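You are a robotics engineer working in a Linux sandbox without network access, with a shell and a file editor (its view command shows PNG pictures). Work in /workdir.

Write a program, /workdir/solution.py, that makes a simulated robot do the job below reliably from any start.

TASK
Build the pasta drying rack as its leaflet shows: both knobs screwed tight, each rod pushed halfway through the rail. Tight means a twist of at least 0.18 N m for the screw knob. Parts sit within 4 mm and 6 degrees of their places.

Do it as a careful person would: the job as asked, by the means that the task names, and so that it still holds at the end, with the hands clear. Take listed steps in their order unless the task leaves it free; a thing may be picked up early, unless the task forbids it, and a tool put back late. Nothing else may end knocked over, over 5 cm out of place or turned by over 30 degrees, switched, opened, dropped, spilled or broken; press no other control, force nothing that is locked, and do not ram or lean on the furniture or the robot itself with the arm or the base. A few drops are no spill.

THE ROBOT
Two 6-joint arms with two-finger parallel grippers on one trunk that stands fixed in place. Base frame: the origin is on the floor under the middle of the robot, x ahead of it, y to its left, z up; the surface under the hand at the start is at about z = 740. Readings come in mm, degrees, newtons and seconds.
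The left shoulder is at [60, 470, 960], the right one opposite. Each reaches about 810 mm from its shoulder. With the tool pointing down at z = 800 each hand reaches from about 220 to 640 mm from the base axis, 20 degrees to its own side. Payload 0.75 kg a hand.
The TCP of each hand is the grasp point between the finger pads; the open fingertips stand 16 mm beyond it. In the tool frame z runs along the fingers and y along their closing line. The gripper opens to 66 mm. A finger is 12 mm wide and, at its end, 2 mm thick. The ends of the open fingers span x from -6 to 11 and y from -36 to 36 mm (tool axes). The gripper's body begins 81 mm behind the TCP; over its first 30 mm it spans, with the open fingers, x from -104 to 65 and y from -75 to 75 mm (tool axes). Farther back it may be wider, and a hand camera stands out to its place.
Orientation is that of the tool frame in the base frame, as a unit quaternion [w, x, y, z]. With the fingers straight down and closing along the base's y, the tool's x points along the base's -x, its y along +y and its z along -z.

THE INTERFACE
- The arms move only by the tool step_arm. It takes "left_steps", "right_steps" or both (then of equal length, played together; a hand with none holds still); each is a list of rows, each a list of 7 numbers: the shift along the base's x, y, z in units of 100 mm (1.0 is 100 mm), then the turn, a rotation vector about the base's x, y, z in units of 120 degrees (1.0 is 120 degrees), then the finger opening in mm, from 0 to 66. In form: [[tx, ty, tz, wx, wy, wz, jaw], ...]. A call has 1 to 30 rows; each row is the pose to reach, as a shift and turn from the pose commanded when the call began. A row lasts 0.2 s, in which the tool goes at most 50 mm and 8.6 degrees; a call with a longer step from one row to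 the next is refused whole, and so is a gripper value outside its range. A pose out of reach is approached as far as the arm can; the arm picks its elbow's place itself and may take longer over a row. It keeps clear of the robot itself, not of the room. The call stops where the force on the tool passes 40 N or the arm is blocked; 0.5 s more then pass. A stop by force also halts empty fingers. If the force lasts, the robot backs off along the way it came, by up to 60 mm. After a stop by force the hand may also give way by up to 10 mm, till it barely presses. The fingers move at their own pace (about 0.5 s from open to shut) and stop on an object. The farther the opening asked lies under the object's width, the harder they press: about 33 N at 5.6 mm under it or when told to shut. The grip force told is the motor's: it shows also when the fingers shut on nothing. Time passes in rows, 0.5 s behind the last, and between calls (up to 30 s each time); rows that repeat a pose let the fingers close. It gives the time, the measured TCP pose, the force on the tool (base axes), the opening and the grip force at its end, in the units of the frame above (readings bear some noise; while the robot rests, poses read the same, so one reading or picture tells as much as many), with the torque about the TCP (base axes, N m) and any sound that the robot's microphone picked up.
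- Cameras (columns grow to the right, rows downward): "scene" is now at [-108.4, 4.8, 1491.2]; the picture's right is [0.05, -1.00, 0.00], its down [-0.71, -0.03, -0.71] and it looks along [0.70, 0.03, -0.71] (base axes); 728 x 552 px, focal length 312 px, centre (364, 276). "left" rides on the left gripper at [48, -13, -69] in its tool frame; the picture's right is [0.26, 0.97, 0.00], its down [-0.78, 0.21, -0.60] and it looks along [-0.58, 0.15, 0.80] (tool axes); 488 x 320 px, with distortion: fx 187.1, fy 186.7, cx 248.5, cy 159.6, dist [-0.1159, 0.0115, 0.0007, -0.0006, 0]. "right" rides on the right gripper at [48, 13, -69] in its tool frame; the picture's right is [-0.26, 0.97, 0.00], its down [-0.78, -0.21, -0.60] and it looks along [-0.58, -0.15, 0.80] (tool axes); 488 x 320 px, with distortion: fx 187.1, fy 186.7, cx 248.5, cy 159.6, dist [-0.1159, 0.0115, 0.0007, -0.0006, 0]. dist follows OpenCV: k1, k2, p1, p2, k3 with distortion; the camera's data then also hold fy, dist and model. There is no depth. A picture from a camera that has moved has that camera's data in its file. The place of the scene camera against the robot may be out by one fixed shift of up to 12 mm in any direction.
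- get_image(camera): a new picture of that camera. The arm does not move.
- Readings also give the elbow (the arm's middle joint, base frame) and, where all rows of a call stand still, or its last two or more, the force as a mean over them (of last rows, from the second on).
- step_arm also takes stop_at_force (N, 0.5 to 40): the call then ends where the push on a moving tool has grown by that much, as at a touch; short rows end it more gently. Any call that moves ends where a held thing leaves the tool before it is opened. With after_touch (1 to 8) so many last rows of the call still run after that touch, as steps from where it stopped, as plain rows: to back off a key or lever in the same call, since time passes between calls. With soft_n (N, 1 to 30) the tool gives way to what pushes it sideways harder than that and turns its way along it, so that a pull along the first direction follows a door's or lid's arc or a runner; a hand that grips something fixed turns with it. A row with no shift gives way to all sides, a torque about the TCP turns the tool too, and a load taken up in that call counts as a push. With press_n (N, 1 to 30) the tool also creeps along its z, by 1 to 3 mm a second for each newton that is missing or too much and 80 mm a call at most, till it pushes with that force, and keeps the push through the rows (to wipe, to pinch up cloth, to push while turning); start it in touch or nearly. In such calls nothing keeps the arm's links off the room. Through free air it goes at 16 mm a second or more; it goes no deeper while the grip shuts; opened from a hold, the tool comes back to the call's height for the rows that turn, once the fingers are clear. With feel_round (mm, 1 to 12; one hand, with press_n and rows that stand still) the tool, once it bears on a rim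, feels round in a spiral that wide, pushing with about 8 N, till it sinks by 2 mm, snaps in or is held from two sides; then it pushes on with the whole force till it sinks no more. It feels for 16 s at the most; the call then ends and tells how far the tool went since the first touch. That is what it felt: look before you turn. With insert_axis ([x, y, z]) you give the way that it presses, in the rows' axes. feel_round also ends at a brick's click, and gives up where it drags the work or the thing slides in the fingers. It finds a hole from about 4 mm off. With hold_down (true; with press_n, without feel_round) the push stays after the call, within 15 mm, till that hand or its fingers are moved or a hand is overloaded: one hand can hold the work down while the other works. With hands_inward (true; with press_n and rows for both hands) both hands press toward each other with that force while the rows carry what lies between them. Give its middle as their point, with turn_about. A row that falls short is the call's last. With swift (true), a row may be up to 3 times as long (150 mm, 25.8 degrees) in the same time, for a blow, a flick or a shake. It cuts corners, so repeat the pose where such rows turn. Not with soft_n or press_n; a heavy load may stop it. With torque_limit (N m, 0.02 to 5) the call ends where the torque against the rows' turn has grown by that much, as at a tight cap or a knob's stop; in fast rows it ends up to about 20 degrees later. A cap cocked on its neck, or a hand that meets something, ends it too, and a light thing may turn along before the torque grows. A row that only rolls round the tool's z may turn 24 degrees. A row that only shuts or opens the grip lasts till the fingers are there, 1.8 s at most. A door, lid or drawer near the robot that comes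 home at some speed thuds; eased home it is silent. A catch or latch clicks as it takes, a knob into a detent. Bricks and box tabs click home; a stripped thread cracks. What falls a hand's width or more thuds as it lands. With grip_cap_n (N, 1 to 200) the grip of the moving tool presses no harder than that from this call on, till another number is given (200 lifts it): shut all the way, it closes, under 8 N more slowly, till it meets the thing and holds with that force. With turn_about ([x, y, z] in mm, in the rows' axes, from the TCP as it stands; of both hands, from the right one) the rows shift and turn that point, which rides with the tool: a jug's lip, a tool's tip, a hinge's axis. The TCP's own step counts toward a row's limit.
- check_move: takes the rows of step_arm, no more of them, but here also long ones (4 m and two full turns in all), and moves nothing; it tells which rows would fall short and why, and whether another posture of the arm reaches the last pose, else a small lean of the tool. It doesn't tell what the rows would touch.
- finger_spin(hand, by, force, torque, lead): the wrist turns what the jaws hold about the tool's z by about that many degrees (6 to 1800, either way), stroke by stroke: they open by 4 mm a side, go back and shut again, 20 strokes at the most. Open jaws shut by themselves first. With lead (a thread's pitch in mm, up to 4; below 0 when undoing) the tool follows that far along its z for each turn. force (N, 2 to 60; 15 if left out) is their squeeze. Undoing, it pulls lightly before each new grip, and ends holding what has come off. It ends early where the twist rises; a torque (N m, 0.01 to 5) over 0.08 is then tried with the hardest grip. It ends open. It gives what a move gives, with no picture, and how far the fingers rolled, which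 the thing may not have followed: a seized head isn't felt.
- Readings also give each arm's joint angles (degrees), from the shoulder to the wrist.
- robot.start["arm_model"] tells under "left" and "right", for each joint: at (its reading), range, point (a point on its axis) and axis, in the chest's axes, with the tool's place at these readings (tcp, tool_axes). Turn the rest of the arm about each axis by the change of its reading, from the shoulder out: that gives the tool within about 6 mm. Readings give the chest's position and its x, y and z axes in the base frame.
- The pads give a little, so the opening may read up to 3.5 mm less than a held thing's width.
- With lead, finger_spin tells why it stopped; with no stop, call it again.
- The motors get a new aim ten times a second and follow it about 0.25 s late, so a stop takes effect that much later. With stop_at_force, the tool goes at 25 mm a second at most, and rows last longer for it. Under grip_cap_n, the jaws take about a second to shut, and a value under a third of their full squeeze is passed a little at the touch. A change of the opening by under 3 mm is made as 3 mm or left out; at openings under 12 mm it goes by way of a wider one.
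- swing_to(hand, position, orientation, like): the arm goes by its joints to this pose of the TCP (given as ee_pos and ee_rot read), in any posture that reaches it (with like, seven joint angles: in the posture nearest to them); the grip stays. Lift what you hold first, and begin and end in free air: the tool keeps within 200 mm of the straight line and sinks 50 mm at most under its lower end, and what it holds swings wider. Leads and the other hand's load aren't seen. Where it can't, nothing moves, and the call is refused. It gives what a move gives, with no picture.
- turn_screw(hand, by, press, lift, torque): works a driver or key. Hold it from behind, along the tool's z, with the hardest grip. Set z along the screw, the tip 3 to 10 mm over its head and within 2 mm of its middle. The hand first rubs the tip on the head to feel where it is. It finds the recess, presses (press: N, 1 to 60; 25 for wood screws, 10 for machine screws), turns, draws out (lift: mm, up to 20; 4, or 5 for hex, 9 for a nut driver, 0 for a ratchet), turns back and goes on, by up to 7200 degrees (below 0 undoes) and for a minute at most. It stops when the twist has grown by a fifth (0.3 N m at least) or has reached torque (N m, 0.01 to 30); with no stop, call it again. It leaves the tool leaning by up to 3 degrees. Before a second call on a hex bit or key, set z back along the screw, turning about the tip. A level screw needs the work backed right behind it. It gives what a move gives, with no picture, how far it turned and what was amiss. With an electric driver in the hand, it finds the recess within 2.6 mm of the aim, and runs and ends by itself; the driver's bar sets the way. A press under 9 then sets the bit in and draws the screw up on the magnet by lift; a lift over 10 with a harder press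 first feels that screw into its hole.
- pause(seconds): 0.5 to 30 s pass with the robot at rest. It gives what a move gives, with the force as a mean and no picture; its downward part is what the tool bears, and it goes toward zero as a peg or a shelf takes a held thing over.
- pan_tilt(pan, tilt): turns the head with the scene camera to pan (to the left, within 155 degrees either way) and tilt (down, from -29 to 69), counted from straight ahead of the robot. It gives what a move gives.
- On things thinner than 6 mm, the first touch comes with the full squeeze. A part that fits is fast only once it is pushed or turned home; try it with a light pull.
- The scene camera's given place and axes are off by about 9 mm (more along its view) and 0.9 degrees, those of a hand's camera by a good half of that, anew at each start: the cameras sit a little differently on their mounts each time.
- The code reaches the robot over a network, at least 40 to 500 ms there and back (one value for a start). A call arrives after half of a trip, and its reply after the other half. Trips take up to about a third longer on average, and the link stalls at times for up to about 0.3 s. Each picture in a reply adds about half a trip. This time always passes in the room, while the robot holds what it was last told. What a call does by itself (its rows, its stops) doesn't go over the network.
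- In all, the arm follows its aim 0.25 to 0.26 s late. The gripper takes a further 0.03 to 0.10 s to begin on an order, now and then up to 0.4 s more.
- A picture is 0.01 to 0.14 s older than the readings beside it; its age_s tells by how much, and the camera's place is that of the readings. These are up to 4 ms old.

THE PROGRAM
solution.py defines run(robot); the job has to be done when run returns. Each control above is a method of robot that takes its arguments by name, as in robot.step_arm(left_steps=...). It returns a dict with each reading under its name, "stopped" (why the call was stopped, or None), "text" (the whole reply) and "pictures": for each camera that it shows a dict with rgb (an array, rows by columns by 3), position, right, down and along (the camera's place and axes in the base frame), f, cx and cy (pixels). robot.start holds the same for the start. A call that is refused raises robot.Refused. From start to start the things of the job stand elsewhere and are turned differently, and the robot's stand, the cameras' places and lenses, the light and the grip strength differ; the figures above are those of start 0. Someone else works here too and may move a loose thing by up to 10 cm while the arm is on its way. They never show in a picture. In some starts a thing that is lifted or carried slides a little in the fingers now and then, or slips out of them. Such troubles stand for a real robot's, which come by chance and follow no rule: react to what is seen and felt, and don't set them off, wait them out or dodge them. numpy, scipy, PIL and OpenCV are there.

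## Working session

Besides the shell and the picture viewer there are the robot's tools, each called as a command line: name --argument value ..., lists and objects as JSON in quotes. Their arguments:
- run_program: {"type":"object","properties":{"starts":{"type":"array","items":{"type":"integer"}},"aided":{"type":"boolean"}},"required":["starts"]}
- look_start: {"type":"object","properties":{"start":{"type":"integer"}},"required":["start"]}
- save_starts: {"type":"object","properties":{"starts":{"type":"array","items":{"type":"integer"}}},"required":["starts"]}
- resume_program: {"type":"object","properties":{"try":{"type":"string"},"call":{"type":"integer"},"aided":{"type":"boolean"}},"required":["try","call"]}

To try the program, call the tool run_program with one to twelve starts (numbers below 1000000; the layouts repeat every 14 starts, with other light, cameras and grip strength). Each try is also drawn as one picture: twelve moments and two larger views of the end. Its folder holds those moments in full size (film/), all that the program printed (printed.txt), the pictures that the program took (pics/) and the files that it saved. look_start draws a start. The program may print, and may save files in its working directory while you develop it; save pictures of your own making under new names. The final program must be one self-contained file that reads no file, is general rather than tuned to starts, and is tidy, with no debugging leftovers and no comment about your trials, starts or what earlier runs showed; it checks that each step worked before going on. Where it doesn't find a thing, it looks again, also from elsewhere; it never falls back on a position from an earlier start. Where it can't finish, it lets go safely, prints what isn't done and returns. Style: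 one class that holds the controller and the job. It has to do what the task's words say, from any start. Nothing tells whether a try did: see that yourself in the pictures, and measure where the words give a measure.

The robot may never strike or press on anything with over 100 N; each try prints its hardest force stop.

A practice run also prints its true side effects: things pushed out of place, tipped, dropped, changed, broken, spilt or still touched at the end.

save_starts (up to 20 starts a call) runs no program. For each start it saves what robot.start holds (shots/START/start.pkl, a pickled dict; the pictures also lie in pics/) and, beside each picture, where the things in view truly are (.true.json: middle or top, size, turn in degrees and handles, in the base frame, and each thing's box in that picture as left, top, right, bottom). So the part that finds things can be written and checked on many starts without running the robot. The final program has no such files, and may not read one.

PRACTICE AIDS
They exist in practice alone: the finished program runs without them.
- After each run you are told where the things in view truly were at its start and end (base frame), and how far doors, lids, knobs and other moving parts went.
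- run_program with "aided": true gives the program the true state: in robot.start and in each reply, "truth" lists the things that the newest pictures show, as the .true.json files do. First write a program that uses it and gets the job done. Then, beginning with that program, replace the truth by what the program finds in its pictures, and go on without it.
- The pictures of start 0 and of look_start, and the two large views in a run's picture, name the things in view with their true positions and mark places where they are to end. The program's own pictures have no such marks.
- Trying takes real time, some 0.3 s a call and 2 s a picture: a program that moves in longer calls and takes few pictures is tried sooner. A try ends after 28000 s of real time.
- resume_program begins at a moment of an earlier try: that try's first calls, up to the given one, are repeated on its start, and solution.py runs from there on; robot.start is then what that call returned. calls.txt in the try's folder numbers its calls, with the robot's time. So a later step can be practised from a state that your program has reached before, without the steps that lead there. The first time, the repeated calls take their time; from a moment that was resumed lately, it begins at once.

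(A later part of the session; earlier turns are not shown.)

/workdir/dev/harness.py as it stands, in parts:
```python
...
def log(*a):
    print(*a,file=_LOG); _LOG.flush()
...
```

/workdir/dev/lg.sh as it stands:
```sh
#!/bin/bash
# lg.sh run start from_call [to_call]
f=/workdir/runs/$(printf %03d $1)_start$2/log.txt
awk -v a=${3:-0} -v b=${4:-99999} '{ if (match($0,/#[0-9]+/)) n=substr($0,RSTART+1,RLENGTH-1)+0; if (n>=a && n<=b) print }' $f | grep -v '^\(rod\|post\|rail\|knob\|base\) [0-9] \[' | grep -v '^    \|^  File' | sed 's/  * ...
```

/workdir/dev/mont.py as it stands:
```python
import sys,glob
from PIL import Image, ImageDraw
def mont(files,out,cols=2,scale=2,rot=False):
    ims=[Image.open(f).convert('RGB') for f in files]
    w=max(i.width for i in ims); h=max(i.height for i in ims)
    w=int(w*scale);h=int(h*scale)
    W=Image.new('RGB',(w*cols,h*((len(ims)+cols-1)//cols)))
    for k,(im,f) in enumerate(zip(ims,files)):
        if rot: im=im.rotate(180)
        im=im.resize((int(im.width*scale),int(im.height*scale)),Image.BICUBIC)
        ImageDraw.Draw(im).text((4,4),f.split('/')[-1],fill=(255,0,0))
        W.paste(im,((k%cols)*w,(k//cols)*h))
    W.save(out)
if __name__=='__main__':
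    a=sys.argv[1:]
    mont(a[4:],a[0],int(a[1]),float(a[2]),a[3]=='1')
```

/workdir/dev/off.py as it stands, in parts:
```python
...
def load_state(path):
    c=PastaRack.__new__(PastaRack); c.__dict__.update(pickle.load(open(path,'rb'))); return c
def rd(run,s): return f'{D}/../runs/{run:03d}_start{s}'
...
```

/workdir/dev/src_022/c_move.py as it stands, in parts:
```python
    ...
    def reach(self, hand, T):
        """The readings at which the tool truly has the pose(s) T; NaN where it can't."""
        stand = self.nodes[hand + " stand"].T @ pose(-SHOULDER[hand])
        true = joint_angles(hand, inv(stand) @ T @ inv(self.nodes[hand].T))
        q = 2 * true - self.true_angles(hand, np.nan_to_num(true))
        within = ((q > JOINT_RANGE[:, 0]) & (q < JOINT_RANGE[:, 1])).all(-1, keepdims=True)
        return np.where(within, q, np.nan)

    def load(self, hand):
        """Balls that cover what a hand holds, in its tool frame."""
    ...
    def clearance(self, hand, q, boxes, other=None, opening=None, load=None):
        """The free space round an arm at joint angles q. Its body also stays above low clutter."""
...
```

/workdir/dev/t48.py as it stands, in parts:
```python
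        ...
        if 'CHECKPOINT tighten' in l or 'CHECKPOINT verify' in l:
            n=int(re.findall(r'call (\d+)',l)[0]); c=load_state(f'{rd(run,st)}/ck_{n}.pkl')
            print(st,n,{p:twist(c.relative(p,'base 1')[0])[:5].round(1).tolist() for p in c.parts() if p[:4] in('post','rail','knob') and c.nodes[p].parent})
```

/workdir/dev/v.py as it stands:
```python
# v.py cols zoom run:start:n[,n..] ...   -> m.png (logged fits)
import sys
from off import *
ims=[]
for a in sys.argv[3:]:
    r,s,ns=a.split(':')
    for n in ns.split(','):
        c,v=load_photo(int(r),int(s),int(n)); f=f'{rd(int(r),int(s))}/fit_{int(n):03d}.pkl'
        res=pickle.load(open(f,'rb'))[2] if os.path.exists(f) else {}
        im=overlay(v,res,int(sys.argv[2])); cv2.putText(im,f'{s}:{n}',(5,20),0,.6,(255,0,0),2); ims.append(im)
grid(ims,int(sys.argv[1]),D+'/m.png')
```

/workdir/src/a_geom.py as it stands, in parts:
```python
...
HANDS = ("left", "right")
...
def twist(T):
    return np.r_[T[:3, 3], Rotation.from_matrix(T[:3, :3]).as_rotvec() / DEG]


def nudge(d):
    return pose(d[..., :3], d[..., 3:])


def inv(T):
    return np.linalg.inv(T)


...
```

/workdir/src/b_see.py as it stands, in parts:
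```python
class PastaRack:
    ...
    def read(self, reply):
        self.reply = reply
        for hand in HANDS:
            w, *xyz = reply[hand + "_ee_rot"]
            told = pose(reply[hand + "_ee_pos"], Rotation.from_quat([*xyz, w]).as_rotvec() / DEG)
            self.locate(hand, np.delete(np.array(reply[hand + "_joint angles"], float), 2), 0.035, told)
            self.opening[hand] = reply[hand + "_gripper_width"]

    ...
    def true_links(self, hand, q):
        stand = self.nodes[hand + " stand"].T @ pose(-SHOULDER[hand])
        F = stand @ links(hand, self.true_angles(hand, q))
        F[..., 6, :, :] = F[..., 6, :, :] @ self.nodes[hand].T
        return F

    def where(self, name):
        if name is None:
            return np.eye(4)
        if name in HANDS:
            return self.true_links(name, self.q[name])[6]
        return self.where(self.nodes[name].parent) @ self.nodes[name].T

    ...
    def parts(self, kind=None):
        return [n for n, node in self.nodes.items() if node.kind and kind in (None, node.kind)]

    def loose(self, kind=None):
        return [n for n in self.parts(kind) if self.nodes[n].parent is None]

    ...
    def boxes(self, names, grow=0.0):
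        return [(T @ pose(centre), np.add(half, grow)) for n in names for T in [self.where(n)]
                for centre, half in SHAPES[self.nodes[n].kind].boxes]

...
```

```bash
cd /workdir; dev/lg.sh 23 111 36 120 | cut -c1-260; ls runs/023_start111 | head -20; ls runs/023_start111/film
```

```text
 #36 look right dcam [-1.1 -0.6 -0.9 -0.4 0 0.2] base1:134/135(1.4mm,0.2d) rod1:44/49 rod6:42/50 rail1:69/69(3.4mm,0.0d) post1:42/43(2.3mm,0.6d) post2:93/93(2.0mm,0.7d) knob1:45/56(1.3mm,2.2d)
 #37 drive right t=92.0 (3.4) at [572.3 -231.8 981.9] err [0.1 -0.8 3.2] dq [0.1 -1.4 2.1 -0.4 -1.5 -0.2] F [-6.4, -3.0, -0.7] w 66.0 
 #38 look right dcam [1.3 1 0.3 0.4 -0.2 0] base1:154/155 rod1:34/37 rod2:5/20! rod6:40/41 rail1:73/73 post1:106/107 post2:22/22 knob2:40/53
 #39 drive right t=95.6 (3.6) at [369.7 -414.7 1181.5] err [1.9 -1.8 -2.8] dq [-0.3 0.4 0.1 -0.1 0 -0.4] F [5.8, 1.8, 6.1] w 66.0 
== CHECKPOINT move_base call 39 t=95.6
== CHECKPOINT relocate knob 1 call 39 t=95.6
 #40 drive right t=101.9 (6.3) at [417.3 9.1 834.1] err [-0.2 0.1 -0.6] dq [0 0 0.1 0.2 -0.2 -0.1] F [-4.7, -7.9, 0.7] w 66.0 
 #41 look right dcam [0.3 2.6 1.1 -0.2 0.4 -0.2] base1:71/77 knob1:50/59
 #42 drive right t=103.7 (1.8) at [424 30.7 793.2] err [-0.3 -1.9 0.1] dq [-0.2 -0.3 0.7 0.6 -0.3 -0.5] F [-5.5, -7.8, 2.1] w 52.0 
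 #43 look right dcam [-0.1 0.4 -0.4 0 0.1 -0] base1:47/48 knob1:51/61
 #44 drive right t=105.2 (1.5) at [426.7 40 778.7] err [-0.5 -0.2 -0.6] dq [0.1 -0.1 0.3 -0.1 -0.4 -0.1] F [-7.9, -8.4, 2.5] w 52.0 
 #45 drive right t=106.8 (1.6) at [429.9 48.8 764.3] err [-0.1 1.2 -1.1] dq [0.2 0.3 -0.4 -0.5 0 0.9] F [-8.3, -9.3, 2.7] w 52.0 
 #47 drive right t=109.8 (1.4) at [428 49.1 777.7] err [-1.5 -0.9 -1.8] dq [0 0.1 0 0.1 0.5 0] F [7.8, 8.7, -5.0] w 28.8 
 #48 drive right t=111.5 (1.7) at [425.3 47.1 807.1] err [-2.7 -2 -5.5] dq [0.1 0.3 0.4 -0.3 0.2 0.4] F [0.3, 1.5, -5.2] w 28.8 
 #49 look right dcam [-0.1 0.3 0.2 0 0 -0] base1:26/27 knob1:31/49(2.1mm,0.8d)
 #51 drive right t=121.2 (9.7) at [420.1 -307.5 808.6] err [-0.5 2.7 0.6] dq [0.2 0.1 -0.3 0.3 0.3 0.4] F [-5.3, -3.5, 1.7] w 28.3 
 #52 look right dcam [-0.1 0 0.1 0 0 0] knob1:31/49
 #53 drive right t=123.3 (2.1) at [418.5 -308.1 771] err [-2 2.3 -2.2] dq [0.5 0.4 -0.2 0 0.2 0.1] F [0.7, 1.3, 2.6] w 28.3 
 #54 drive right t=124.7 (1.4) at [418.9 -308.9 763.3] err [-1.6 1.6 1.7] dq [0.4 -0.1 0 -0.1 0.5 -0.1] F [-1.4, 2.4, 10.3] w 28.3 
 #56 drive right t=127.2 (1.4) at [428.2 -299.3 782.8] err [3.3 1.9 2.9] dq [0 -0.1 -0.7 0 0.3 0.2] F [-0.1, -0.4, -5.1] w 50.2 
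 #57 drive right t=129.1 (1.9) at [434.7 -281.1 819.5] err [1.9 -0.2 1.5] dq [-0.1 0 -0.4 -0.1 0.2 0.1] F [-0.7, -0.6, -4.8] w 50.2 
 #58 look right dcam [0 0.4 0.7 0 0 0] knob1:51/61
== CHECKPOINT move_base call 58 t=129.1
 #59 drive left t=133.8 (4.7) at [573.5 149.6 856] err [2 0.2 -0.6] dq [-0.2 0.3 -0.4 0.1 -0.1 -0.4] F [-10.7, 7.7, 0.9] w 66.0 
 #60 look left dcam [-0.6 -0.5 0.7 -0.1 0 -0] base1:94/128
 #61 drive left t=135.9 (2.1) at [588.7 149.4 812.6] err [1 -0.2 1.1] dq [0 -0.1 0.1 -0.3 -0.3 0.5] F [-11.5, 7.6, 1.5] w 55.9 
 #62 look left dcam [-0.5 0.1 -0.3 0 0 0] base1:62/80
 #63 drive left t=137.7 (1.8) at [592.8 149.6 799.4] err [-0.3 0 2.9] dq [0 -0.5 0.4 0 -0.1 0.1] F [-9.3, 7.4, 2.5] w 55.9 
 #64 drive left t=139.4 (1.7) at [598 150 781.3] err [-0.6 0.3 -0.1] dq [0 -0.1 0.2 0.1 0 -0] F [-12.1, 8.3, 2.5] w 55.9 
 #66 drive left t=143.8 (2.9) at [408.8 156.7 780.9] err [5.4 0.4 -0.5] dq [-0.4 0.2 -0.3 -0.6 -0.7 -0.5] F [13.9, -9.1, -5.0] w 34.6 
 #68 drive left t=147.1 (1.4) at [400.1 153.6 799.1] err [-2.9 1.1 -0.7] dq [0.1 -0.1 0.3 0.2 0.2 0.1] F [6.0, -8.2, -3.4] w 55.6 
 #69 drive left t=149.2 (2.1) at [387.2 141.6 846.9] err [0.5 -1.2 0.9] dq [0 -0.2 0.1 0 -0.5 -0.4] F [-0.7, 2.1, -5.0] w 55.6 
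 #70 look scene dcam [0.1 0.6 -0.4 0 0 -0] rail1:17/18 post1:27/29 post2:102/106 base1:129/132(1.7mm,0.3d)
 #71 look left dcam [0 -0.3 -0.2 0 0 0] base1:103/124(0.9mm,0.1d)
== CHECKPOINT move_base call 71 t=149.2
 #73 drive right t=157.6 (8.4) at [543.2 -70.8 849.6] err [0.9 -0.2 -0.5] dq [-0.1 0.2 -0.4 0.2 0.4 -0.4] F [-5.5, -4.9, 2.3] w 66.0 
 #74 look right dcam [0.2 -0.6 -0.2 0 -0.1 0.1] rail1:77/79 post2:33/33 base1:96/113w6
 #75 drive right t=159.7 (2.1) at [562.5 -55.1 809.2] err [1.5 1 0.6] dq [0 0.1 -0.2 0 -0.3 -0.2] F [2.5, 2.3, 1.7] w 55.9 
 #76 look right dcam [-0.4 -0.6 0.1 0 -0.1 0] rail1:32/33 post2:20/20 base1:55/62
 #77 drive right t=161.2 (1.5) at [566.2 -51.6 793.3] err [-1 -0.5 -1.4] dq [0 -0.1 0.5 0.1 -0.3 -0.3] F [-9.6, -7.3, 2.1] w 55.9 
 #78 drive right t=162.7 (1.5) at [573.2 -46.2 781.7] err [-0.2 -0.1 0.9] dq [0 -0.2 0.2 0 -0.1 -0.2] F [-10.6, -8.5, 1.6] w 55.9 
 #80 drive right t=166.0 (2.2) at [450.4 -67.1 780.9] err [16 -17.4 -0.9] dq [-2.1 0.2 0 -1 0.9 -0.1] F [10.4, -1.8, -6.1] w 34.9 
 #82 drive right t=169.0 (1.5) at [439.2 -66.1 799.3] err [1.5 -0.3 0.8] dq [-0.1 0 -0.1 -0.3 0.1 0.4] F [5.6, 6.8, -5.0] w 55.8 
 #83 drive right t=170.8 (1.8) at [414.5 -71 843.9] err [0.3 -1.7 1.4] dq [-0.1 -0.3 0.3 -0.2 0 0.5] F [5.5, 7.0, -5.6] w 55.8 
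 #84 look scene dcam [0.4 0 0.3 0 0 0] rail1:47/48 post2:100/107 base1:112/123(3.0mm,0.7d)
 #85 look right dcam [-0.1 -0.4 0.2 0 0 -0] post1:3/40w72! post2:107/108 base1:91/107w7
== CHECKPOINT move_base call 85 t=170.8
 #86 drive left t=175.2 (4.4) at [360.2 417.9 1182.3] err [-0.5 -0.3 2.2] dq [0.2 0 -0.5 -0.2 0.4 0.3] F [0.0, 0.1, -5.2] w 55.6 
 #88 drive right t=182.3 (7.1) at [454.4 -63.7 862.4] err [-0.3 0.9 0.1] dq [0.1 0 -0.1 0.1 0 0.1] F [-10.8, -9.6, -1.3] w 65.8 
 #89 look right dcam [0.5 -0.5 -0.3 0 0 0.1] post1:0/25w84! base1:135/156
 #90 drive right t=184.1 (1.8) at [453.2 -64.5 812.4] err [-1.2 -0.2 -1.6] dq [0 -0.1 0.6 0.3 -0.4 -0.2] F [-0.1, -0.4, 2.9] w 55.8 
 #91 look right dcam [-0.1 -0.3 0 -0.1 0 0] base1:119/120
 #92 drive right t=185.6 (1.5) at [454.8 -65.6 797.1] err [0.4 -1.3 -1] dq [-0.1 0.2 -0.3 -0.2 0.4 -0.3] F [-1.1, -2.9, 1.8] w 55.8 
 #93 drive right t=186.7 (1.1) at [454.2 -64 797.2] err [-0.1 0.3 -0.9] dq [0.1 0.1 0 -0.1 -0.2 0.3] F [10.8, 11.5, -2.7] w 55.8 
 #94 drive right t=188.1 (1.4) at [453.4 -64.5 782] err [-1 -0.2 -0] dq [0 -0.1 0.1 0.1 0.1 0.2] F [-0.9, -0.9, 2.2] w 55.8 
 #96 drive right t=191.8 (2.1) at [346.4 -104 781.3] err [3.8 3.1 -0.2] dq [-0.1 0.3 -0.6 -0.1 -0.5 -0.4] F [11.6, 12.0, -6.8] w 34.6 
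 #98 drive right t=195.2 (1.5) at [345.7 -103.3 803.5] err [-0.6 0.8 2.2] dq [0.1 -0.4 0.2 0 -0.2 0.1] F [3.4, 3.6, -4.4] w 55.6 
 #99 drive right t=197.2 (2.0) at [344.8 -104.4 854.5] err [-0.3 -0.3 1] dq [0 -0.1 -0.1 0 0.3 -0] F [0.5, 0.6, -5.4] w 55.6 
 #100 look scene dcam [-0.2 0.5 -0.2 0 0 -0] rail1:25/26 post1:0/17w88! post2:81/89 base1:162/175(2.0mm,0.2d)
 #101 look right dcam [0.1 -0.1 -0.1 0 -0.1 -0] base1:155/155
== CHECKPOINT move_base call 101 t=197.2
 #102 drive left t=201.4 (4.2) at [409.1 151 864.1] err [3.2 1.3 2.1] dq [-0.4 0.2 -0.7 0.1 0.7 -0.4] F [-5.7, 6.1, 2.0] w 65.7 
 #103 look left dcam [0.3 -0.1 -0.3 0.1 0.1 0.1] base1:81/83
 #104 drive left t=203.1 (1.7) at [407 149.4 813.7] err [0.6 -0.4 -0.3] dq [-0.1 0 0 0.3 -0.2 -0.2] F [2.9, -1.9, 2.5] w 55.6 
 #105 look left dcam [0 -0.2 -0.1 0 0 0] base1:56/64
 #106 drive left t=204.8 (1.7) at [405.9 148.6 798.1] err [-0.4 -1.2 0.1] dq [0.2 0.1 -0.1 -0.1 0.1 0.4] F [2.3, -1.4, 2.7] w 55.6 
 #107 drive left t=206.3 (1.5) at [407.1 150.3 781.7] err [0.7 0.5 -0.3] dq [-0.1 0.1 0 -0.1 0 0.1] F [1.3, -2.3, 2.9] w 55.6 
 #109 drive left t=208.4 (1.1) at [389.3 157 781.3] err [0 -4.3 0.1] dq [0.3 0.2 -0.4 0.2 -0.2 0.1] F [11.3, -12.0, -5.1] w 34.6 
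 #111 drive left t=210.9 (1.4) at [386.6 158.7 799] err [-1.5 -0.9 -1.1] dq [0.2 0.1 0.1 -0.1 -0.1 0.4] F [-0.9, 1.8, -5.5] w 55.6 
 #112 drive left t=213.0 (2.1) at [385.5 157.5 848.3] err [-0.9 -0.8 -0.7] dq [0.2 0.1 0 -0.1 -0.1 0.1] F [-0.7, 0.8, -5.1] w 55.6 
 #113 look scene dcam [-0.1 0.2 0 0 0 -0] rail1:23/24 post1:0/19w89! post2:79/85 base1:166/181
 #114 look left dcam [-0.1 0 -0.1 0 0 0] base1:69/73
== CHECKPOINT move_base call 114 t=213.0
== CHECKPOINT set_post call 114 t=213.0
 #116 drive right t=222.0 (9.0) at [476.6 -190.3 922.9] err [0.7 0.3 -0.5] dq [-0.1 0.2 -0.2 0 0 -0.5] F [-6.2, -6.6, 0.4] w 65.7 
 #117 look right dcam [-0.1 0 0.1 0.1 0 0.1] rail1:120/129 post2:79/79 post1:0/71w70!
SETBACK the post 1 is not where it was
== CHECKPOINT recover call 117 t=222.0
 #119 drive left t=227.0 (3.7) at [361.3 417.8 1178.9] err [0.7 0 -1] dq [0 0.3 -0.1 -0.1 0.1 0.1] F [-0.4, 0.7, -5.1] w 65.5 
calls.txt
ck_101.pkl
ck_114.pkl
ck_117.pkl
ck_121.pkl
ck_145.pkl
ck_155.pkl
ck_161.pkl
ck_185.pkl
ck_187.pkl
ck_221.pkl
ck_257.pkl
ck_39.pkl
ck_5.pkl
ck_58.pkl
ck_71.pkl
ck_85.pkl
film
film.png
fit_006.pkl
00_0s.png
01_19s.png
02_72s.png
03_102s.png
04_134s.png
05_171s.png
06_208s.png
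07_262s.png
08_319s.png
09_384s.png
10_510s.png
11_548s.png
```

```bash
cd /workdir/dev; cat > t53.py <<'E'
from off import *
import pickle
c=load_state(rd(23,111)+'/ck_71.pkl')
M=pickle.load(open(rd(23,111)+'/moves.pkl','rb'))
for n in c.parts('post'): print(n,twist(c.where(n)))
for k,m in enumerate(M):
    hand,q0,goal,q=m[:4]
    T=c.true_links(hand,q)[6]
    if hand=='right' and 400<T[0,3]<600 and -80<T[1,3]<-40:
        b=c.boxes(['post 1'])
        print(k,T[:3,3],'z',T[:3,2],'x',T[:3,0],'clear goal',c.clearance(hand,goal,b,None,56).round(1),'real',c.clearance(hand,q,b,None,56).round(1))
import numpy as np
# drag deviations in all runs
import re,glob
for f in sorted(glob.glob(D+'/../runs/02[0-3]_*/log.txt')):
    out=[]
    for l in open(f):
        m=re.match(r' #(\d+) drive (\w+) .* err \[(.*?)\].* w (3[345]\.\d)',l)
        if m: out.append(round(float(np.linalg.norm([float(x) for x in m[3].split()]))))
    if out: print(f.split('/')[-2],out[:12])
E
python3 t53.py; python3 mont.py m.png 2 0.7 0 ../runs/023_start111/film/04_134s.png ../runs/023_start111/film/05_171s.png
```

```text
post 1 [ 517.73 -243.6   740.01    0.      0.05   37.73]
post 2 [ 750.75 -162.54  740.      0.03    0.    -29.84]
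34 [543.23 -70.8  849.61] z [ 0.39  0.31 -0.87] x [-0.67 -0.55 -0.5 ] clear goal 71.7 real 71.8
35 [562.74 -55.17 809.39] z [ 0.39  0.32 -0.86] x [-0.67 -0.54 -0.51] clear goal 58.5 real 59.1
36 [566.47 -51.32 794.15] z [ 0.39  0.31 -0.87] x [-0.67 -0.55 -0.5 ] clear goal 45.3 real 43.8
37 [573.44 -45.95 782.53] z [ 0.39  0.31 -0.87] x [-0.67 -0.54 -0.5 ] clear goal 31.4 real 32.2
38 [450.51 -67.13 781.27] z [ 0.5   0.06 -0.87] x [-0.85 -0.16 -0.5 ] clear goal 31.9 real 30.3
39 [439.27 -66.18 799.62] z [ 0.5   0.06 -0.86] x [-0.85 -0.15 -0.5 ] clear goal 47.9 real 48.8
40 [414.58 -71.02 844.2 ] z [ 0.5   0.06 -0.86] x [-0.85 -0.14 -0.5 ] clear goal 92.0 real 93.4
42 [454.17 -63.36 862.85] z [ 0.  0. -1.] x [0.98 0.18 0.  ] clear goal 113.2 real 113.3
43 [452.65 -63.81 813.29] z [-0.  0. -1.] x [ 0.98  0.18 -0.  ] clear goal 65.4 real 63.6
44 [454.16 -65.01 798.08] z [ 0.   -0.01 -1.  ] x [ 0.98  0.19 -0.  ] clear goal 49.6 real 48.4
45 [453.62 -63.38 798.2 ] z [ 0. -0. -1.] x [0.98 0.18 0.  ] clear goal 49.6 real 48.7
46 [452.78 -63.9  783.03] z [-0. -0. -1.] x [ 0.98  0.18 -0.  ] clear goal 33.6 real 33.5
020_start15 [12, 5, 6]
020_start16 [7, 8, 5]
020_start17 [29, 4, 3]
020_start19 [10, 6, 5, 10]
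020_start22 [10, 6, 23, 10]
020_start23 [6, 5, 6, 1, 1, 1, 3, 2, 2, 1]
020_start26 [5, 4, 7]
020_start27 [9, 9, 13, 3, 3]
022_start17 [28, 15, 9]
022_start19 [13, 9, 5, 11, 21]
022_start23 [3, 2, 1, 1, 3, 1]
022_start27 [17, 4, 8, 151, 82, 17, 9, 7, 3, 16]
023_start100 [8, 6, 11]
023_start101 [29, 14]
023_start102 [9, 8, 12, 2, 1]
023_start103 [36, 6, 5, 5]
023_start104 [4, 2, 1, 1, 1, 2, 2]
023_start105 [11, 12]
023_start106 [7, 6, 6]
023_start107 [8, 3, 1, 1, 1, 1, 0, 1, 1, 1, 2, 2]
023_start108 [6, 1, 14, 12]
023_start109 [6, 24]
023_start110 [4, 8, 15]
023_start111 [5, 24, 5, 4]
```

View /workdir/dev/m.png

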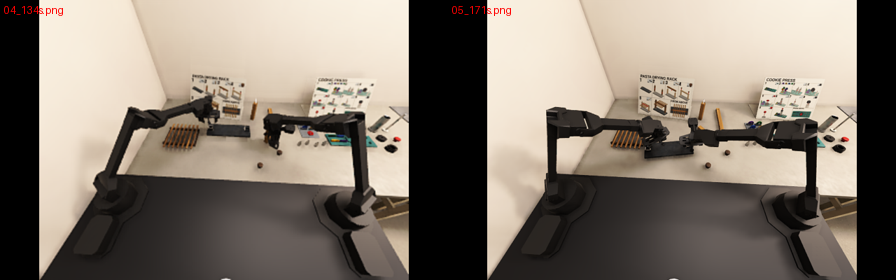

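```bash
cd /workdir/dev; cat > t53.py <<'E'
from off import *
import pickle
c=load_state(rd(23,111)+'/ck_71.pkl')
M=pickle.load(open(rd(23,111)+'/moves.pkl','rb'))
b=c.boxes(['post 1'])
for k in (33,34,38):
    hand,q0,goal,q=M[k][:4]
    A,B=c.true_links(hand,q0)[6],c.true_links(hand,q)[6]
    if k==38:
        Q=c.reach(hand,A@nudge(np.outer(np.linspace(0,1,12),twist(inv(A)@B))))
        print(c.clearance(hand,Q,b,None,35).round())
        balls=c.balls(hand,Q[6],35); d=np.linalg.norm(np.maximum(np.abs((balls[:,:3]-b[0][0][:3,3])@b[0][0][:3,:3])-b[0][1],0),axis=1)-balls[:,3]; print(d.argmin(),len(d),balls[d.argmin()])
    print(k,hand,A[:3,3],B[:3,3],c.clearance(hand,np.linspace(q0,q,20),b,None,66).round())
E
python3 t53.py; python3 v.py 2 2 23:111:70,74,84,85
```

```text
33 left [399.74 153.29 798.95] [386.87 141.32 846.81] [48. 51. 53. 56. 58. 61. 64. 66. 69. 71. 74. 76. 79. 81. 84. 86. 89. 91. 94. 96.]
34 right [ 436.02 -279.22  824.68] [543.23 -70.8  849.61] [ -8. -14. -14. -12.  -4.   5. -12. -24. -15.   3.  20.  22.  22.  22.  23.  29.  37.  47.  59.  72.]
[32. 32. 32. 32. 32. 31. 31. 31. 31. 31. 31. 31.]
64 69 [ 483.41 -119.78  871.8    30.  ]
38 right [573.59 -45.61 782.48] [450.51 -67.13 781.27] [32. 31. 30. 29. 28. 27. 26. 26. 26. 25. 25. 25. 26. 26. 26. 27. 27. 28. 29. 30.]
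```

View /workdir/dev/m.png

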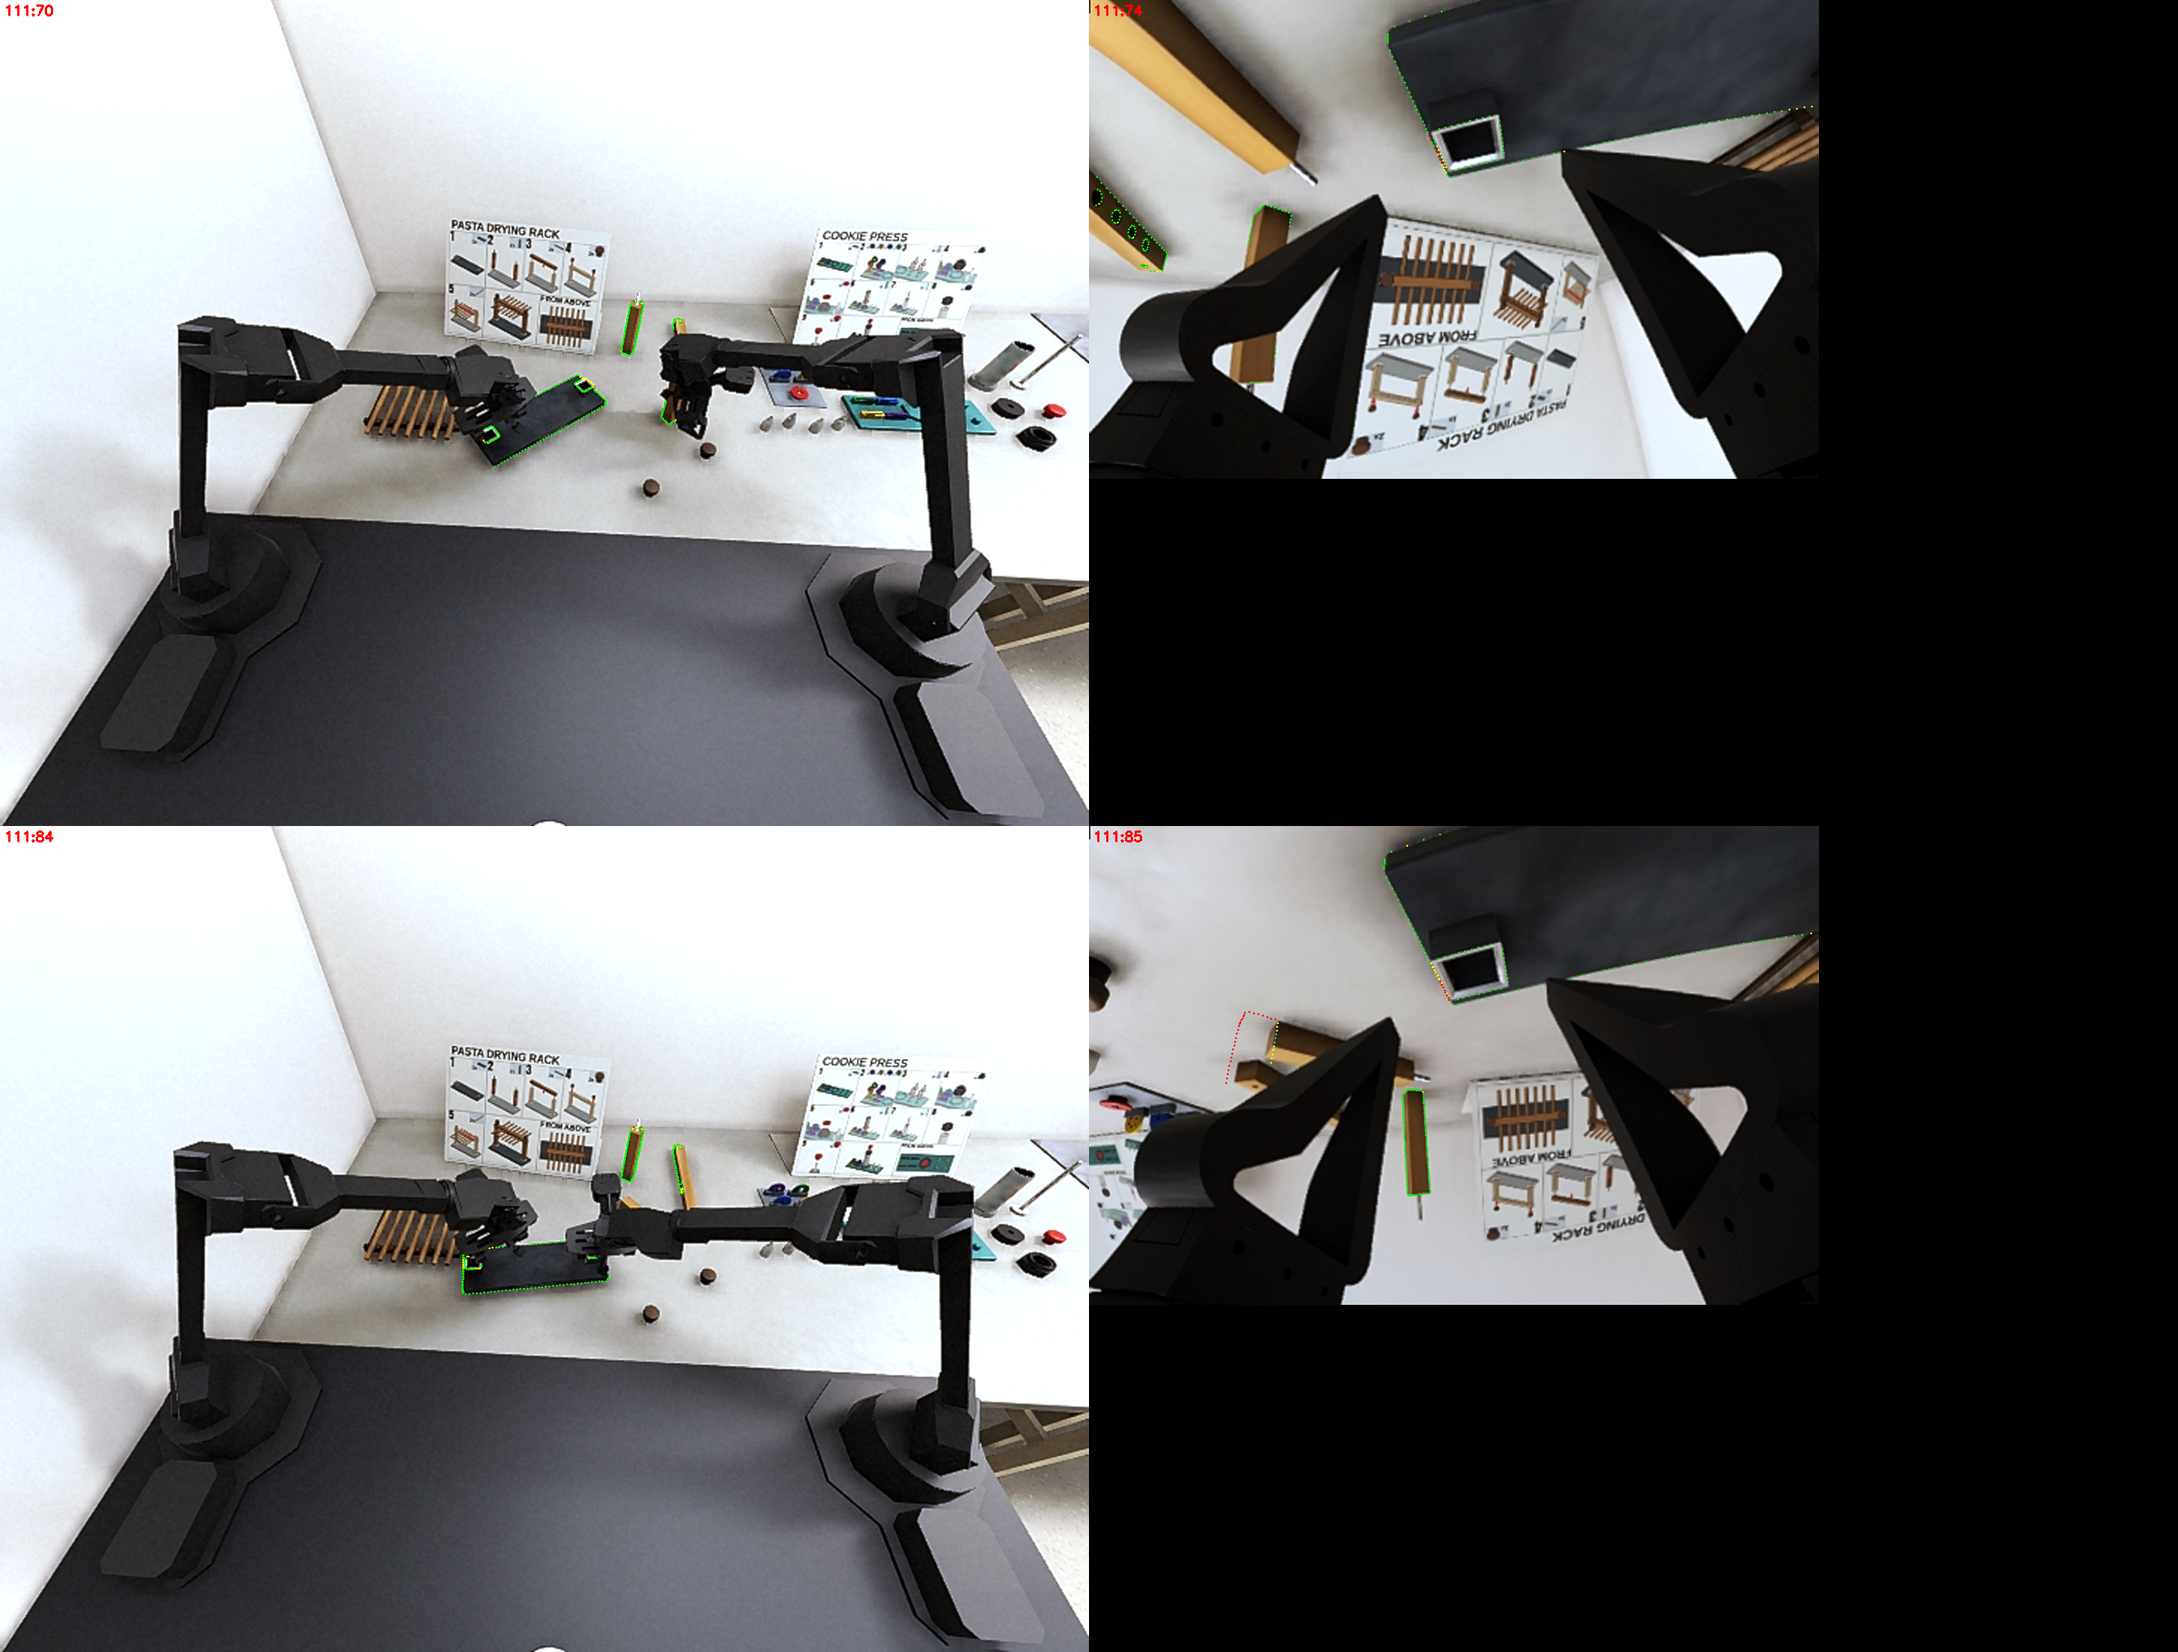

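```bash
cd /workdir/dev; cat > t53.py <<'E'
from off import *
import re
for st in range(100,112):
    out=[]
    tags=dict((int(b),a) for a,b in re.findall(r'CHECKPOINT (.*?) +call (\d+)',open(rd(23,st)+'/log.txt').read()))
    prev=''
    for n in sorted(tags):
        if st in(102,104,105,109) and n>{102:308,104:504,105:204,109:622}[st]: break
        c=load_state(rd(23,st)+f'/ck_{n}.pkl')
        for h in HANDS:
            names=[x for x in c.parts()]
            d={x:c.clearance(h,c.q[h],c.boxes([x]),None,66) for x in names}
            if not d: continue
            x=min(d,key=d.get)
            if d[x]<15 and d[x]<c.clearance(h,c.q[h],[],None,66):
                b=c.balls(h,None,66); bx=c.boxes([x]); dd=np.min([np.linalg.norm(np.maximum(np.abs((b[:,:3]-T[:3,3])@T[:3,:3])-hf,0),axis=1)-b[:,3] for T,hf in bx],0)
                out.append(f'{n}:{prev[:8]}:{h[0]}:{x.replace(" ","")}{"L" if x in c.loose() else ""}:{d[x]:.0f}(b{dd.argmin()})')
        prev=tags[n]
    print(st,' '.join(out))
E
python3 t53.py
```

```text
100 
101 300:set_knob:r:knob1:11(b13)
102 
103 
104 
105 
106 58:relocate:r:post2L:13(b64) 89:move_bas:r:post2L:15(b68) 93:move_bas:r:post2L:15(b68)
107 
108 
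109 
110 
111 58:relocate:r:post1L:-7(b63) 71:move_bas:r:post1L:-8(b63)
```

```bash
cd /workdir; for f in runs/02[0-3]_*/log.txt; do grep -a -m2 -B4 "slipped out\|shifted in the" $f | grep -a "drive\|SETBACK\|TEXT" | cut -c1-200 | sed "s|^|$(dirname $f | cut -c6-) |; s/  */ /g"; done; echo; dev/lg.sh 23 101 290 301 | cut -c1-220; echo;  dev/lg.sh 23 103 365 398 | cut -c1-300
```

```text
020_start17 SETBACK the rod 2 has shifted in the fingers
022_start23 SETBACK the knob 2 has shifted in the fingers
023_start104 #217 drive right t=520.9 (1.8) at [ 610.7 -287.4 762.7] err [0.3 0.3 0.2] dq [ 0.1 -0. 0. -0.2 -0.2 -0.1] F [-10.1, -3.1, 3.3] w 46.0 
023_start104 #219 drive right t=524.6 (1.7) at [ 611.8 -286.4 776.8] err [ 0.4 0.6 -1.5] dq [ 0.1 0.3 -0.3 -0.1 0. 0.4] F [-1.4, -1.3, -6.1] w 25.2 
023_start104 #220 step_arm TEXT ['stopped in row 5 (right hand): the held thing left the tool; the commanded pose is now the measured one']
023_start104 #221 drive right t=528.5 (3.9) at [ 614.7 -284.6 817.2] err [2.8 1.8 5.4] dq [ 0.1 -0.3 -0.4 0.1 -0.1 0.3] F [-2.5, -1.0, -5.2] w 0.0 STOPPED
023_start104 SETBACK the rail 1 has slipped out
023_start106 #511 drive left t=810.0 (1.4) at [405.7 337.9 765.1] err [-0.3 0.1 0. ] dq [-0. -0.1 0.2 0.1 -0.2 -0.2] F [-5.4, 2.2, 3.5] w 22.4 
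023_start106 #513 drive left t=812.5 (1.5) at [407.5 337.3 780.9] err [ 1.3 -0.2 0.8] dq [ 0. -0.1 0. -0.2 -0.3 0.3] F [0.2, 1.0, -5.4] w 10.4 
023_start106 #514 step_arm TEXT ['stopped in row 5 (left hand): the held thing left the tool; the commanded pose is now the measured one']
023_start106 #515 drive left t=815.6 (3.1) at [406.3 337.8 816.1] err [-1.3 0.4 0.2] dq [-0. -0.2 0.2 0. 0. -0.3] F [-1.2, 0.2, -5.8] w 0.0 STOPPED
023_start106 SETBACK the rod 2 has slipped out
023_start107 #104 drive right t=217.4 (1.6) at [640.2 -38.1 916. ] err [ 0.2 -0.6 0.2] dq [ 0. -0.2 0.5 -0.8 -0.3 0.9] F [-10.9, -10.1, 0.0] w 35.6 
023_start107 #106 drive right t=220.4 (1.7) at [641. -39.5 929.8] err [ 0.1 -1.2 -0.3] dq [-0.1 -0.3 0.7 -0.2 -0.5 0.3] F [0.1, 0.2, -5.5] w 4.4 
023_start107 #107 step_arm TEXT ['stopped in row 5 (right hand): the held thing left the tool; the commanded pose is now the measured one']
023_start107 #108 drive right t=223.7 (3.3) at [641.1 -38.7 971. ] err [0.1 0.8 6.1] dq [-0. -0.2 -0.7 0.6 0.4 -0.5] F [1.2, -0.1, -4.0] w 0.0 STOPPED
023_start107 SETBACK the post 1 has slipped out
023_start111 #151 drive right t=301.2 (1.5) at [ 542.9 -226.3 761.7] err [ 0.7 -0.7 0.9] dq [-0.1 -0. -0.3 -0.5 0.5 0.1] F [-6.3, -2.5, 3.7] w 49.6 
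023_start111 #153 drive right t=304.2 (1.4) at [ 544.1 -223.5 777.3] err [0.7 1.6 0.5] dq [ 0.1 0.1 -0. 1.1 -0.3 -0.9] F [7.3, 2.7, -7.5] w 25.1 
023_start111 #154 step_arm TEXT ['stopped in row 5 (right hand): the held thing left the tool; the commanded pose is now the measured one']
023_start111 #155 drive right t=307.1 (2.9) at [ 543. -225.1 809.6] err [-1. -1.6 -2.7] dq [-0. 0.2 0.1 -0.7 0. 1.3] F [4.6, 2.6, -3.3] w 0.0 STOPPED
023_start111 SETBACK the post 1 has slipped out

 #290 look right dcam [0.5 -0.1 -0.1 0.1 0.1 -0.1] base1:91/91 rail1:51/51 post1:29/29 post2:45/58 knob2:21/42(1.2mm,0.1d)
 final [0.2 -0.1 175.1 0 0.1 -0]
== CHECKPOINT set_knob call 290 t=448.4
 #291 drive right t=452.1 (3.7) at [489.7 -268.6 821] err [0.7 0.8 -0.4] dq [0.2 -0.1 0 -0.3 -0.4 0] F [1.7, 1.6, 1.6] w 65.9 
 #292 look right dcam [0.2 0.5 0.2 0 0 0.1] base1:52/52 rail1:118/126 post2:67/67 knob1:52/64
 #293 drive right t=453.7 (1.6) at [461.7 -251.8 789.3] err [1.5 0 1.9] dq [0 0 -0.5 -0.1 0.3 0.2] F [11.8, 3.0, -3.7] w 51.9 
 #294 look right dcam [-0.1 0.3 -0.4 0 0 0.1] base1:46/46 rail1:88/94 post2:63/66 knob1:54/65
 #295 drive right t=455.1 (1.4) at [449.9 -245.4 777.4] err [-0.5 0.4 1.3] dq [0.1 -0.3 0.2 -0.2 0 0.2] F [10.9, 2.7, -5.4] w 51.9 
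 #296 drive right t=456.4 (1.3) at [441 -238.5 765.2] err [0.2 1.4 0.4] dq [0.1 0 -0.1 0.1 0 0.1] F [2.6, -0.4, 2.0] w 51.9 
 #298 drive right t=459.2 (1.3) at [439.2 -238.2 777.8] err [-0.7 0.3 -1.1] dq [0 0.1 0.1 0.1 0 -0.3] F [8.3, 3.0, -5.6] w 29.6 
 #299 drive right t=460.8 (1.6) at [438.7 -238.3 811.9] err [-0.5 0 -1] dq [0 0 0.2 0.1 -0.2 -0.2] F [10.5, 3.7, -4.1] w 29.6 
 #300 look right dcam [0 0.2 0 0 -0.1 0] base1:39/39 rail1:39/43 post2:55/55 knob1:26/58!
 #300 look right dcam [0 0 0 0 0 0] knob1:26/58!
SETBACK the right arm does not reach
== CHECKPOINT recover call 300 t=460.8

 #365 look left dcam [-0.8 0.4 0.1 0.1 0.2 0.1] base1:43/44 rail1:16/16 knob2:42/49(2.1mm,0.1d)
 final [-0.2 -0.1 171.9 0 -0.1 -0]
== CHECKPOINT set_rod call 365 t=586.8
 #366 drive left t=589.5 (2.7) at [466.2 100.6 843.9] err [-3.3 -0.4 0.4] dq [0.2 -0.3 0.5 0.2 0 -0] F [-7.9, 6.7, 1.2] w 66.0 
 #367 look left dcam [0 0 0 0 0 0] rod4:0/96w100!
SETBACK the rod 4 is not where it was
== CHECKPOINT recover call 367 t=589.5
 #369 drive left t=594.4 (3.7) at [359.7 418.8 1177.2] err [0.2 -2 2.6] dq [0.4 0 -0.4 -0.1 0 0.2] F [6.1, -2.1, 4.7] w 66.0 
== CHECKPOINT scan call 370 t=595.2
 #371 look scene dcam [0.2 0.2 0 0 0 -0] base1:148/161
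 #372 look left dcam [0 0 0 0 0 -0] 
 #373 drive left t=597.9 (2.7) at [375.5 214.9 1088] err [-2.3 -0.3 0.6] dq [0.3 -0.1 0 -0.1 0.4 0.4] F [-6.1, 3.8, -4.1] w 66.0 
 #374 look left dcam [0.1 0.4 0.3 0.2 0 -0.1] base1:118/118(1.0mm,0.1d) rod1:4/96w57! rod2:0/95w100! rod3:4/96w86! rod5:5/67w46! rod6:5/75w21! rail1:70/70 post1:44/55M(0.9mm,0.2d) knob1:41/50(1.1mm,0.1d) knob2:20/43(0.9mm,0.2d)
 #375 drive left t=600.8 (2.9) at [156.7 119.4 1091.6] err [-0.1 0.5 1.3] dq [0 -0.2 -0.1 0.1 0.1 -0.3] F [2.7, -8.2, 3.9] w 66.0 
 #376 look left dcam [0 0.1 -0.1 0 -0.1 0] base1:160/165 rod1:4/62w35! rod2:0/35w97! rod5:11/96w29! rod6:19/96w5! rail1:56/56 post1:38/46 post2:58/58 knob1:11/16 knob2:39/48
 #378 drive left t=607.6 (6.8) at [477.3 162.5 1068.8] err [1.9 0.5 1] dq [-0.1 0.2 -0.4 -0.2 0.3 0.1] F [-5.3, 4.6, -1.3] w 66.0 
 #379 look left dcam [0.1 -0.4 0.8 0 0 -0.1] base1:71/71 rod1:0/27w62! rod2:0/96w100! rod3:0/59w100! rod5:3/24w20! rod6:5/28! rail1:118/118 post1:57/57 post2:52/52 knob1:14/20 knob2:13/39!
 #380 drive left t=613.5 (5.9) at [360.8 420.4 1175.3] err [0.9 -0.7 0.9] dq [-0.1 0.1 -0.3 0.3 0 -0.1] F [5.8, -1.7, 4.3] w 66.0 
 #381 look right dcam [0 0 0 0 0 0] 
 #382 drive right t=616.4 (2.9) at [355 -330.1 1093.8] err [-1.5 -0.5 0.6] dq [0.1 -0.3 0.1 -0.2 0.1 0.2] F [-0.5, -0.2, 3.5] w 66.0 
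 #383 look right dcam [-0.2 1.1 0.4 0 0 0] base1:160/160 rod1:11/82w25! rod2:0/65w78! rod3:8/73w50! rod5:12/96w11! rod6:9/96w6! rod7:1/59w91! rail1:64/64 post2:63/64 knob1:18/48 knob2:43/52
 #384 drive right t=619.1 (2.7) at [205 -306.8 1057] err [0.3 -0.3 0.1] dq [0 -0.1 0.1 -0.1 -0.1 -0.2] F [4.5, 3.5, 4.5] w 66.0 
 #385 look right dcam [-0.1 0 0.1 0 -0.1 -0.1] base1:127/128 rod5:0/18w50! rod7:0/96w100! post1:42/42 post2:43/44
 #386 drive right t=621.7 (2.6) at [78.9 -221.9 1034.3] err [1 -0.2 -0.4] dq [-0.3 -0.3 0.2 0.1 -0.3 -0.1] F [2.1, 0.5, 1.5] w 66.0 
 #387 look right dcam [-0.7 -0.3 0.3 0.1 -0.1 -0] base1:101/104 rod1:11/96w18! rod2:0/96w79! rod3:14/96w53! rod5:15/72! rod6:5/55! rod7:0/96w100! rail1:62/64 post1:26/50 post2:62/65 knob1:40/55
 #388 drive right t=625.1 (3.4) at [363.4 -419 1178.1] err [0 1.2 -1.2] dq [0.2 0.2 0 0 0.2 0.2] F [-5.6, 0.0, -7.4] w 66.0 
 #389 look scene dcam [0.9 0.7 -0.1 0.1 0 0] base1:148/160 rod1:8/39w23! rod2:0/71w100! rod3:8/48w64! rod5:9/96w25! rod6:23/96w7! rod7:0/96w100! rail1:140/140 post1:48/49 post2:55/57 knob1:40/51 knob2:31/49
 search rod 7/7 in 4.9s [528.6 399.5 758 -18.5] [472.6 230.9 758 157.7] [481.5 256 758 -18.2] [520.1 370.9 758 -18.5] [510.4 341.5 758 -18.1] [491.7 284.3 758 -18.2] [501.4 313.2 758 161.4]
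 #390 drive left t=636.7 (11.6) at [525.8 328 937.6] err [0.7 -0.1 -0.3] dq [0 0.1 0 0.1 -0.1 0.3] F [-9.6, 2.2, -1.3] w 66.0 
 #391 look left dcam [0.5 0 -0.9 -0.1 0 -0.1] base1:150/150 rod1:51/64(2.6mm,0.7d) rod2:77/87(1.1mm,0.2d) rod3:69/96 rod4:63/78(1.7mm,0.4d) rod5:64/93 rod6:63/96 rod7:63/96(1.4mm,0.3d) rail1:49/49 post1:63/67 post2:41/41 knob2:23/38
 #393 drive left t=645.1 (8.4) at [392.1 364.8 978] err [-0.3 0.4 -0.4] dq [0 0.1 -0.1 -0.2 0.4 -0] F [7.2, -0.9, 1.4] w 66.0 
 #394 look left dcam [-0.5 -0.1 -0.3 0 0 0] base1:129/137 rod1:79/83 rod2:59/96 rod3:57/96 rod4:83/85 rod5:83/87 rod6:63/96 rod7:86/96 post1:50/55
 #395 drive left t=648.4 (3.3) at [390.2 408.8 924.2] err [0 0.4 0.1] dq [0.1 0 -0.1 -0.6 0 0.6] F [0.5, 0.3, 4.2] w 66.0 
 #396 look left dcam [0.4 0.1 -0.1 -0.1 0.1 -0.1] base1:100/104 rod1:57/59 rod2:41/72 rod3:62/75 rod4:83/96 rod5:78/96 rod6:87/96 rod7:73/96 rail1:12/19 post1:44/48 post2:32/32 knob1:11/11 knob2:40/61
 #397 drive left t=652.8 (4.4) at [359.1 419.7 1176.9] err [-0.3 -0.8 1.8] dq [0.2 -0.2 -0.1 -0.1 -0.1 0.1] F [1.6, 1.9, -2.1] w 66.0 
== CHECKPOINT set_rod call 397 t=652.8
 #398 drive left t=655.8 (3.0) at [433.3 301.7 843.8] err [-0.2 -1.4 0.4] dq [0.1 0 -0.2 0.2 0.2 0.3] F [1.4, -0.4, 2.8] w 66.0 
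```

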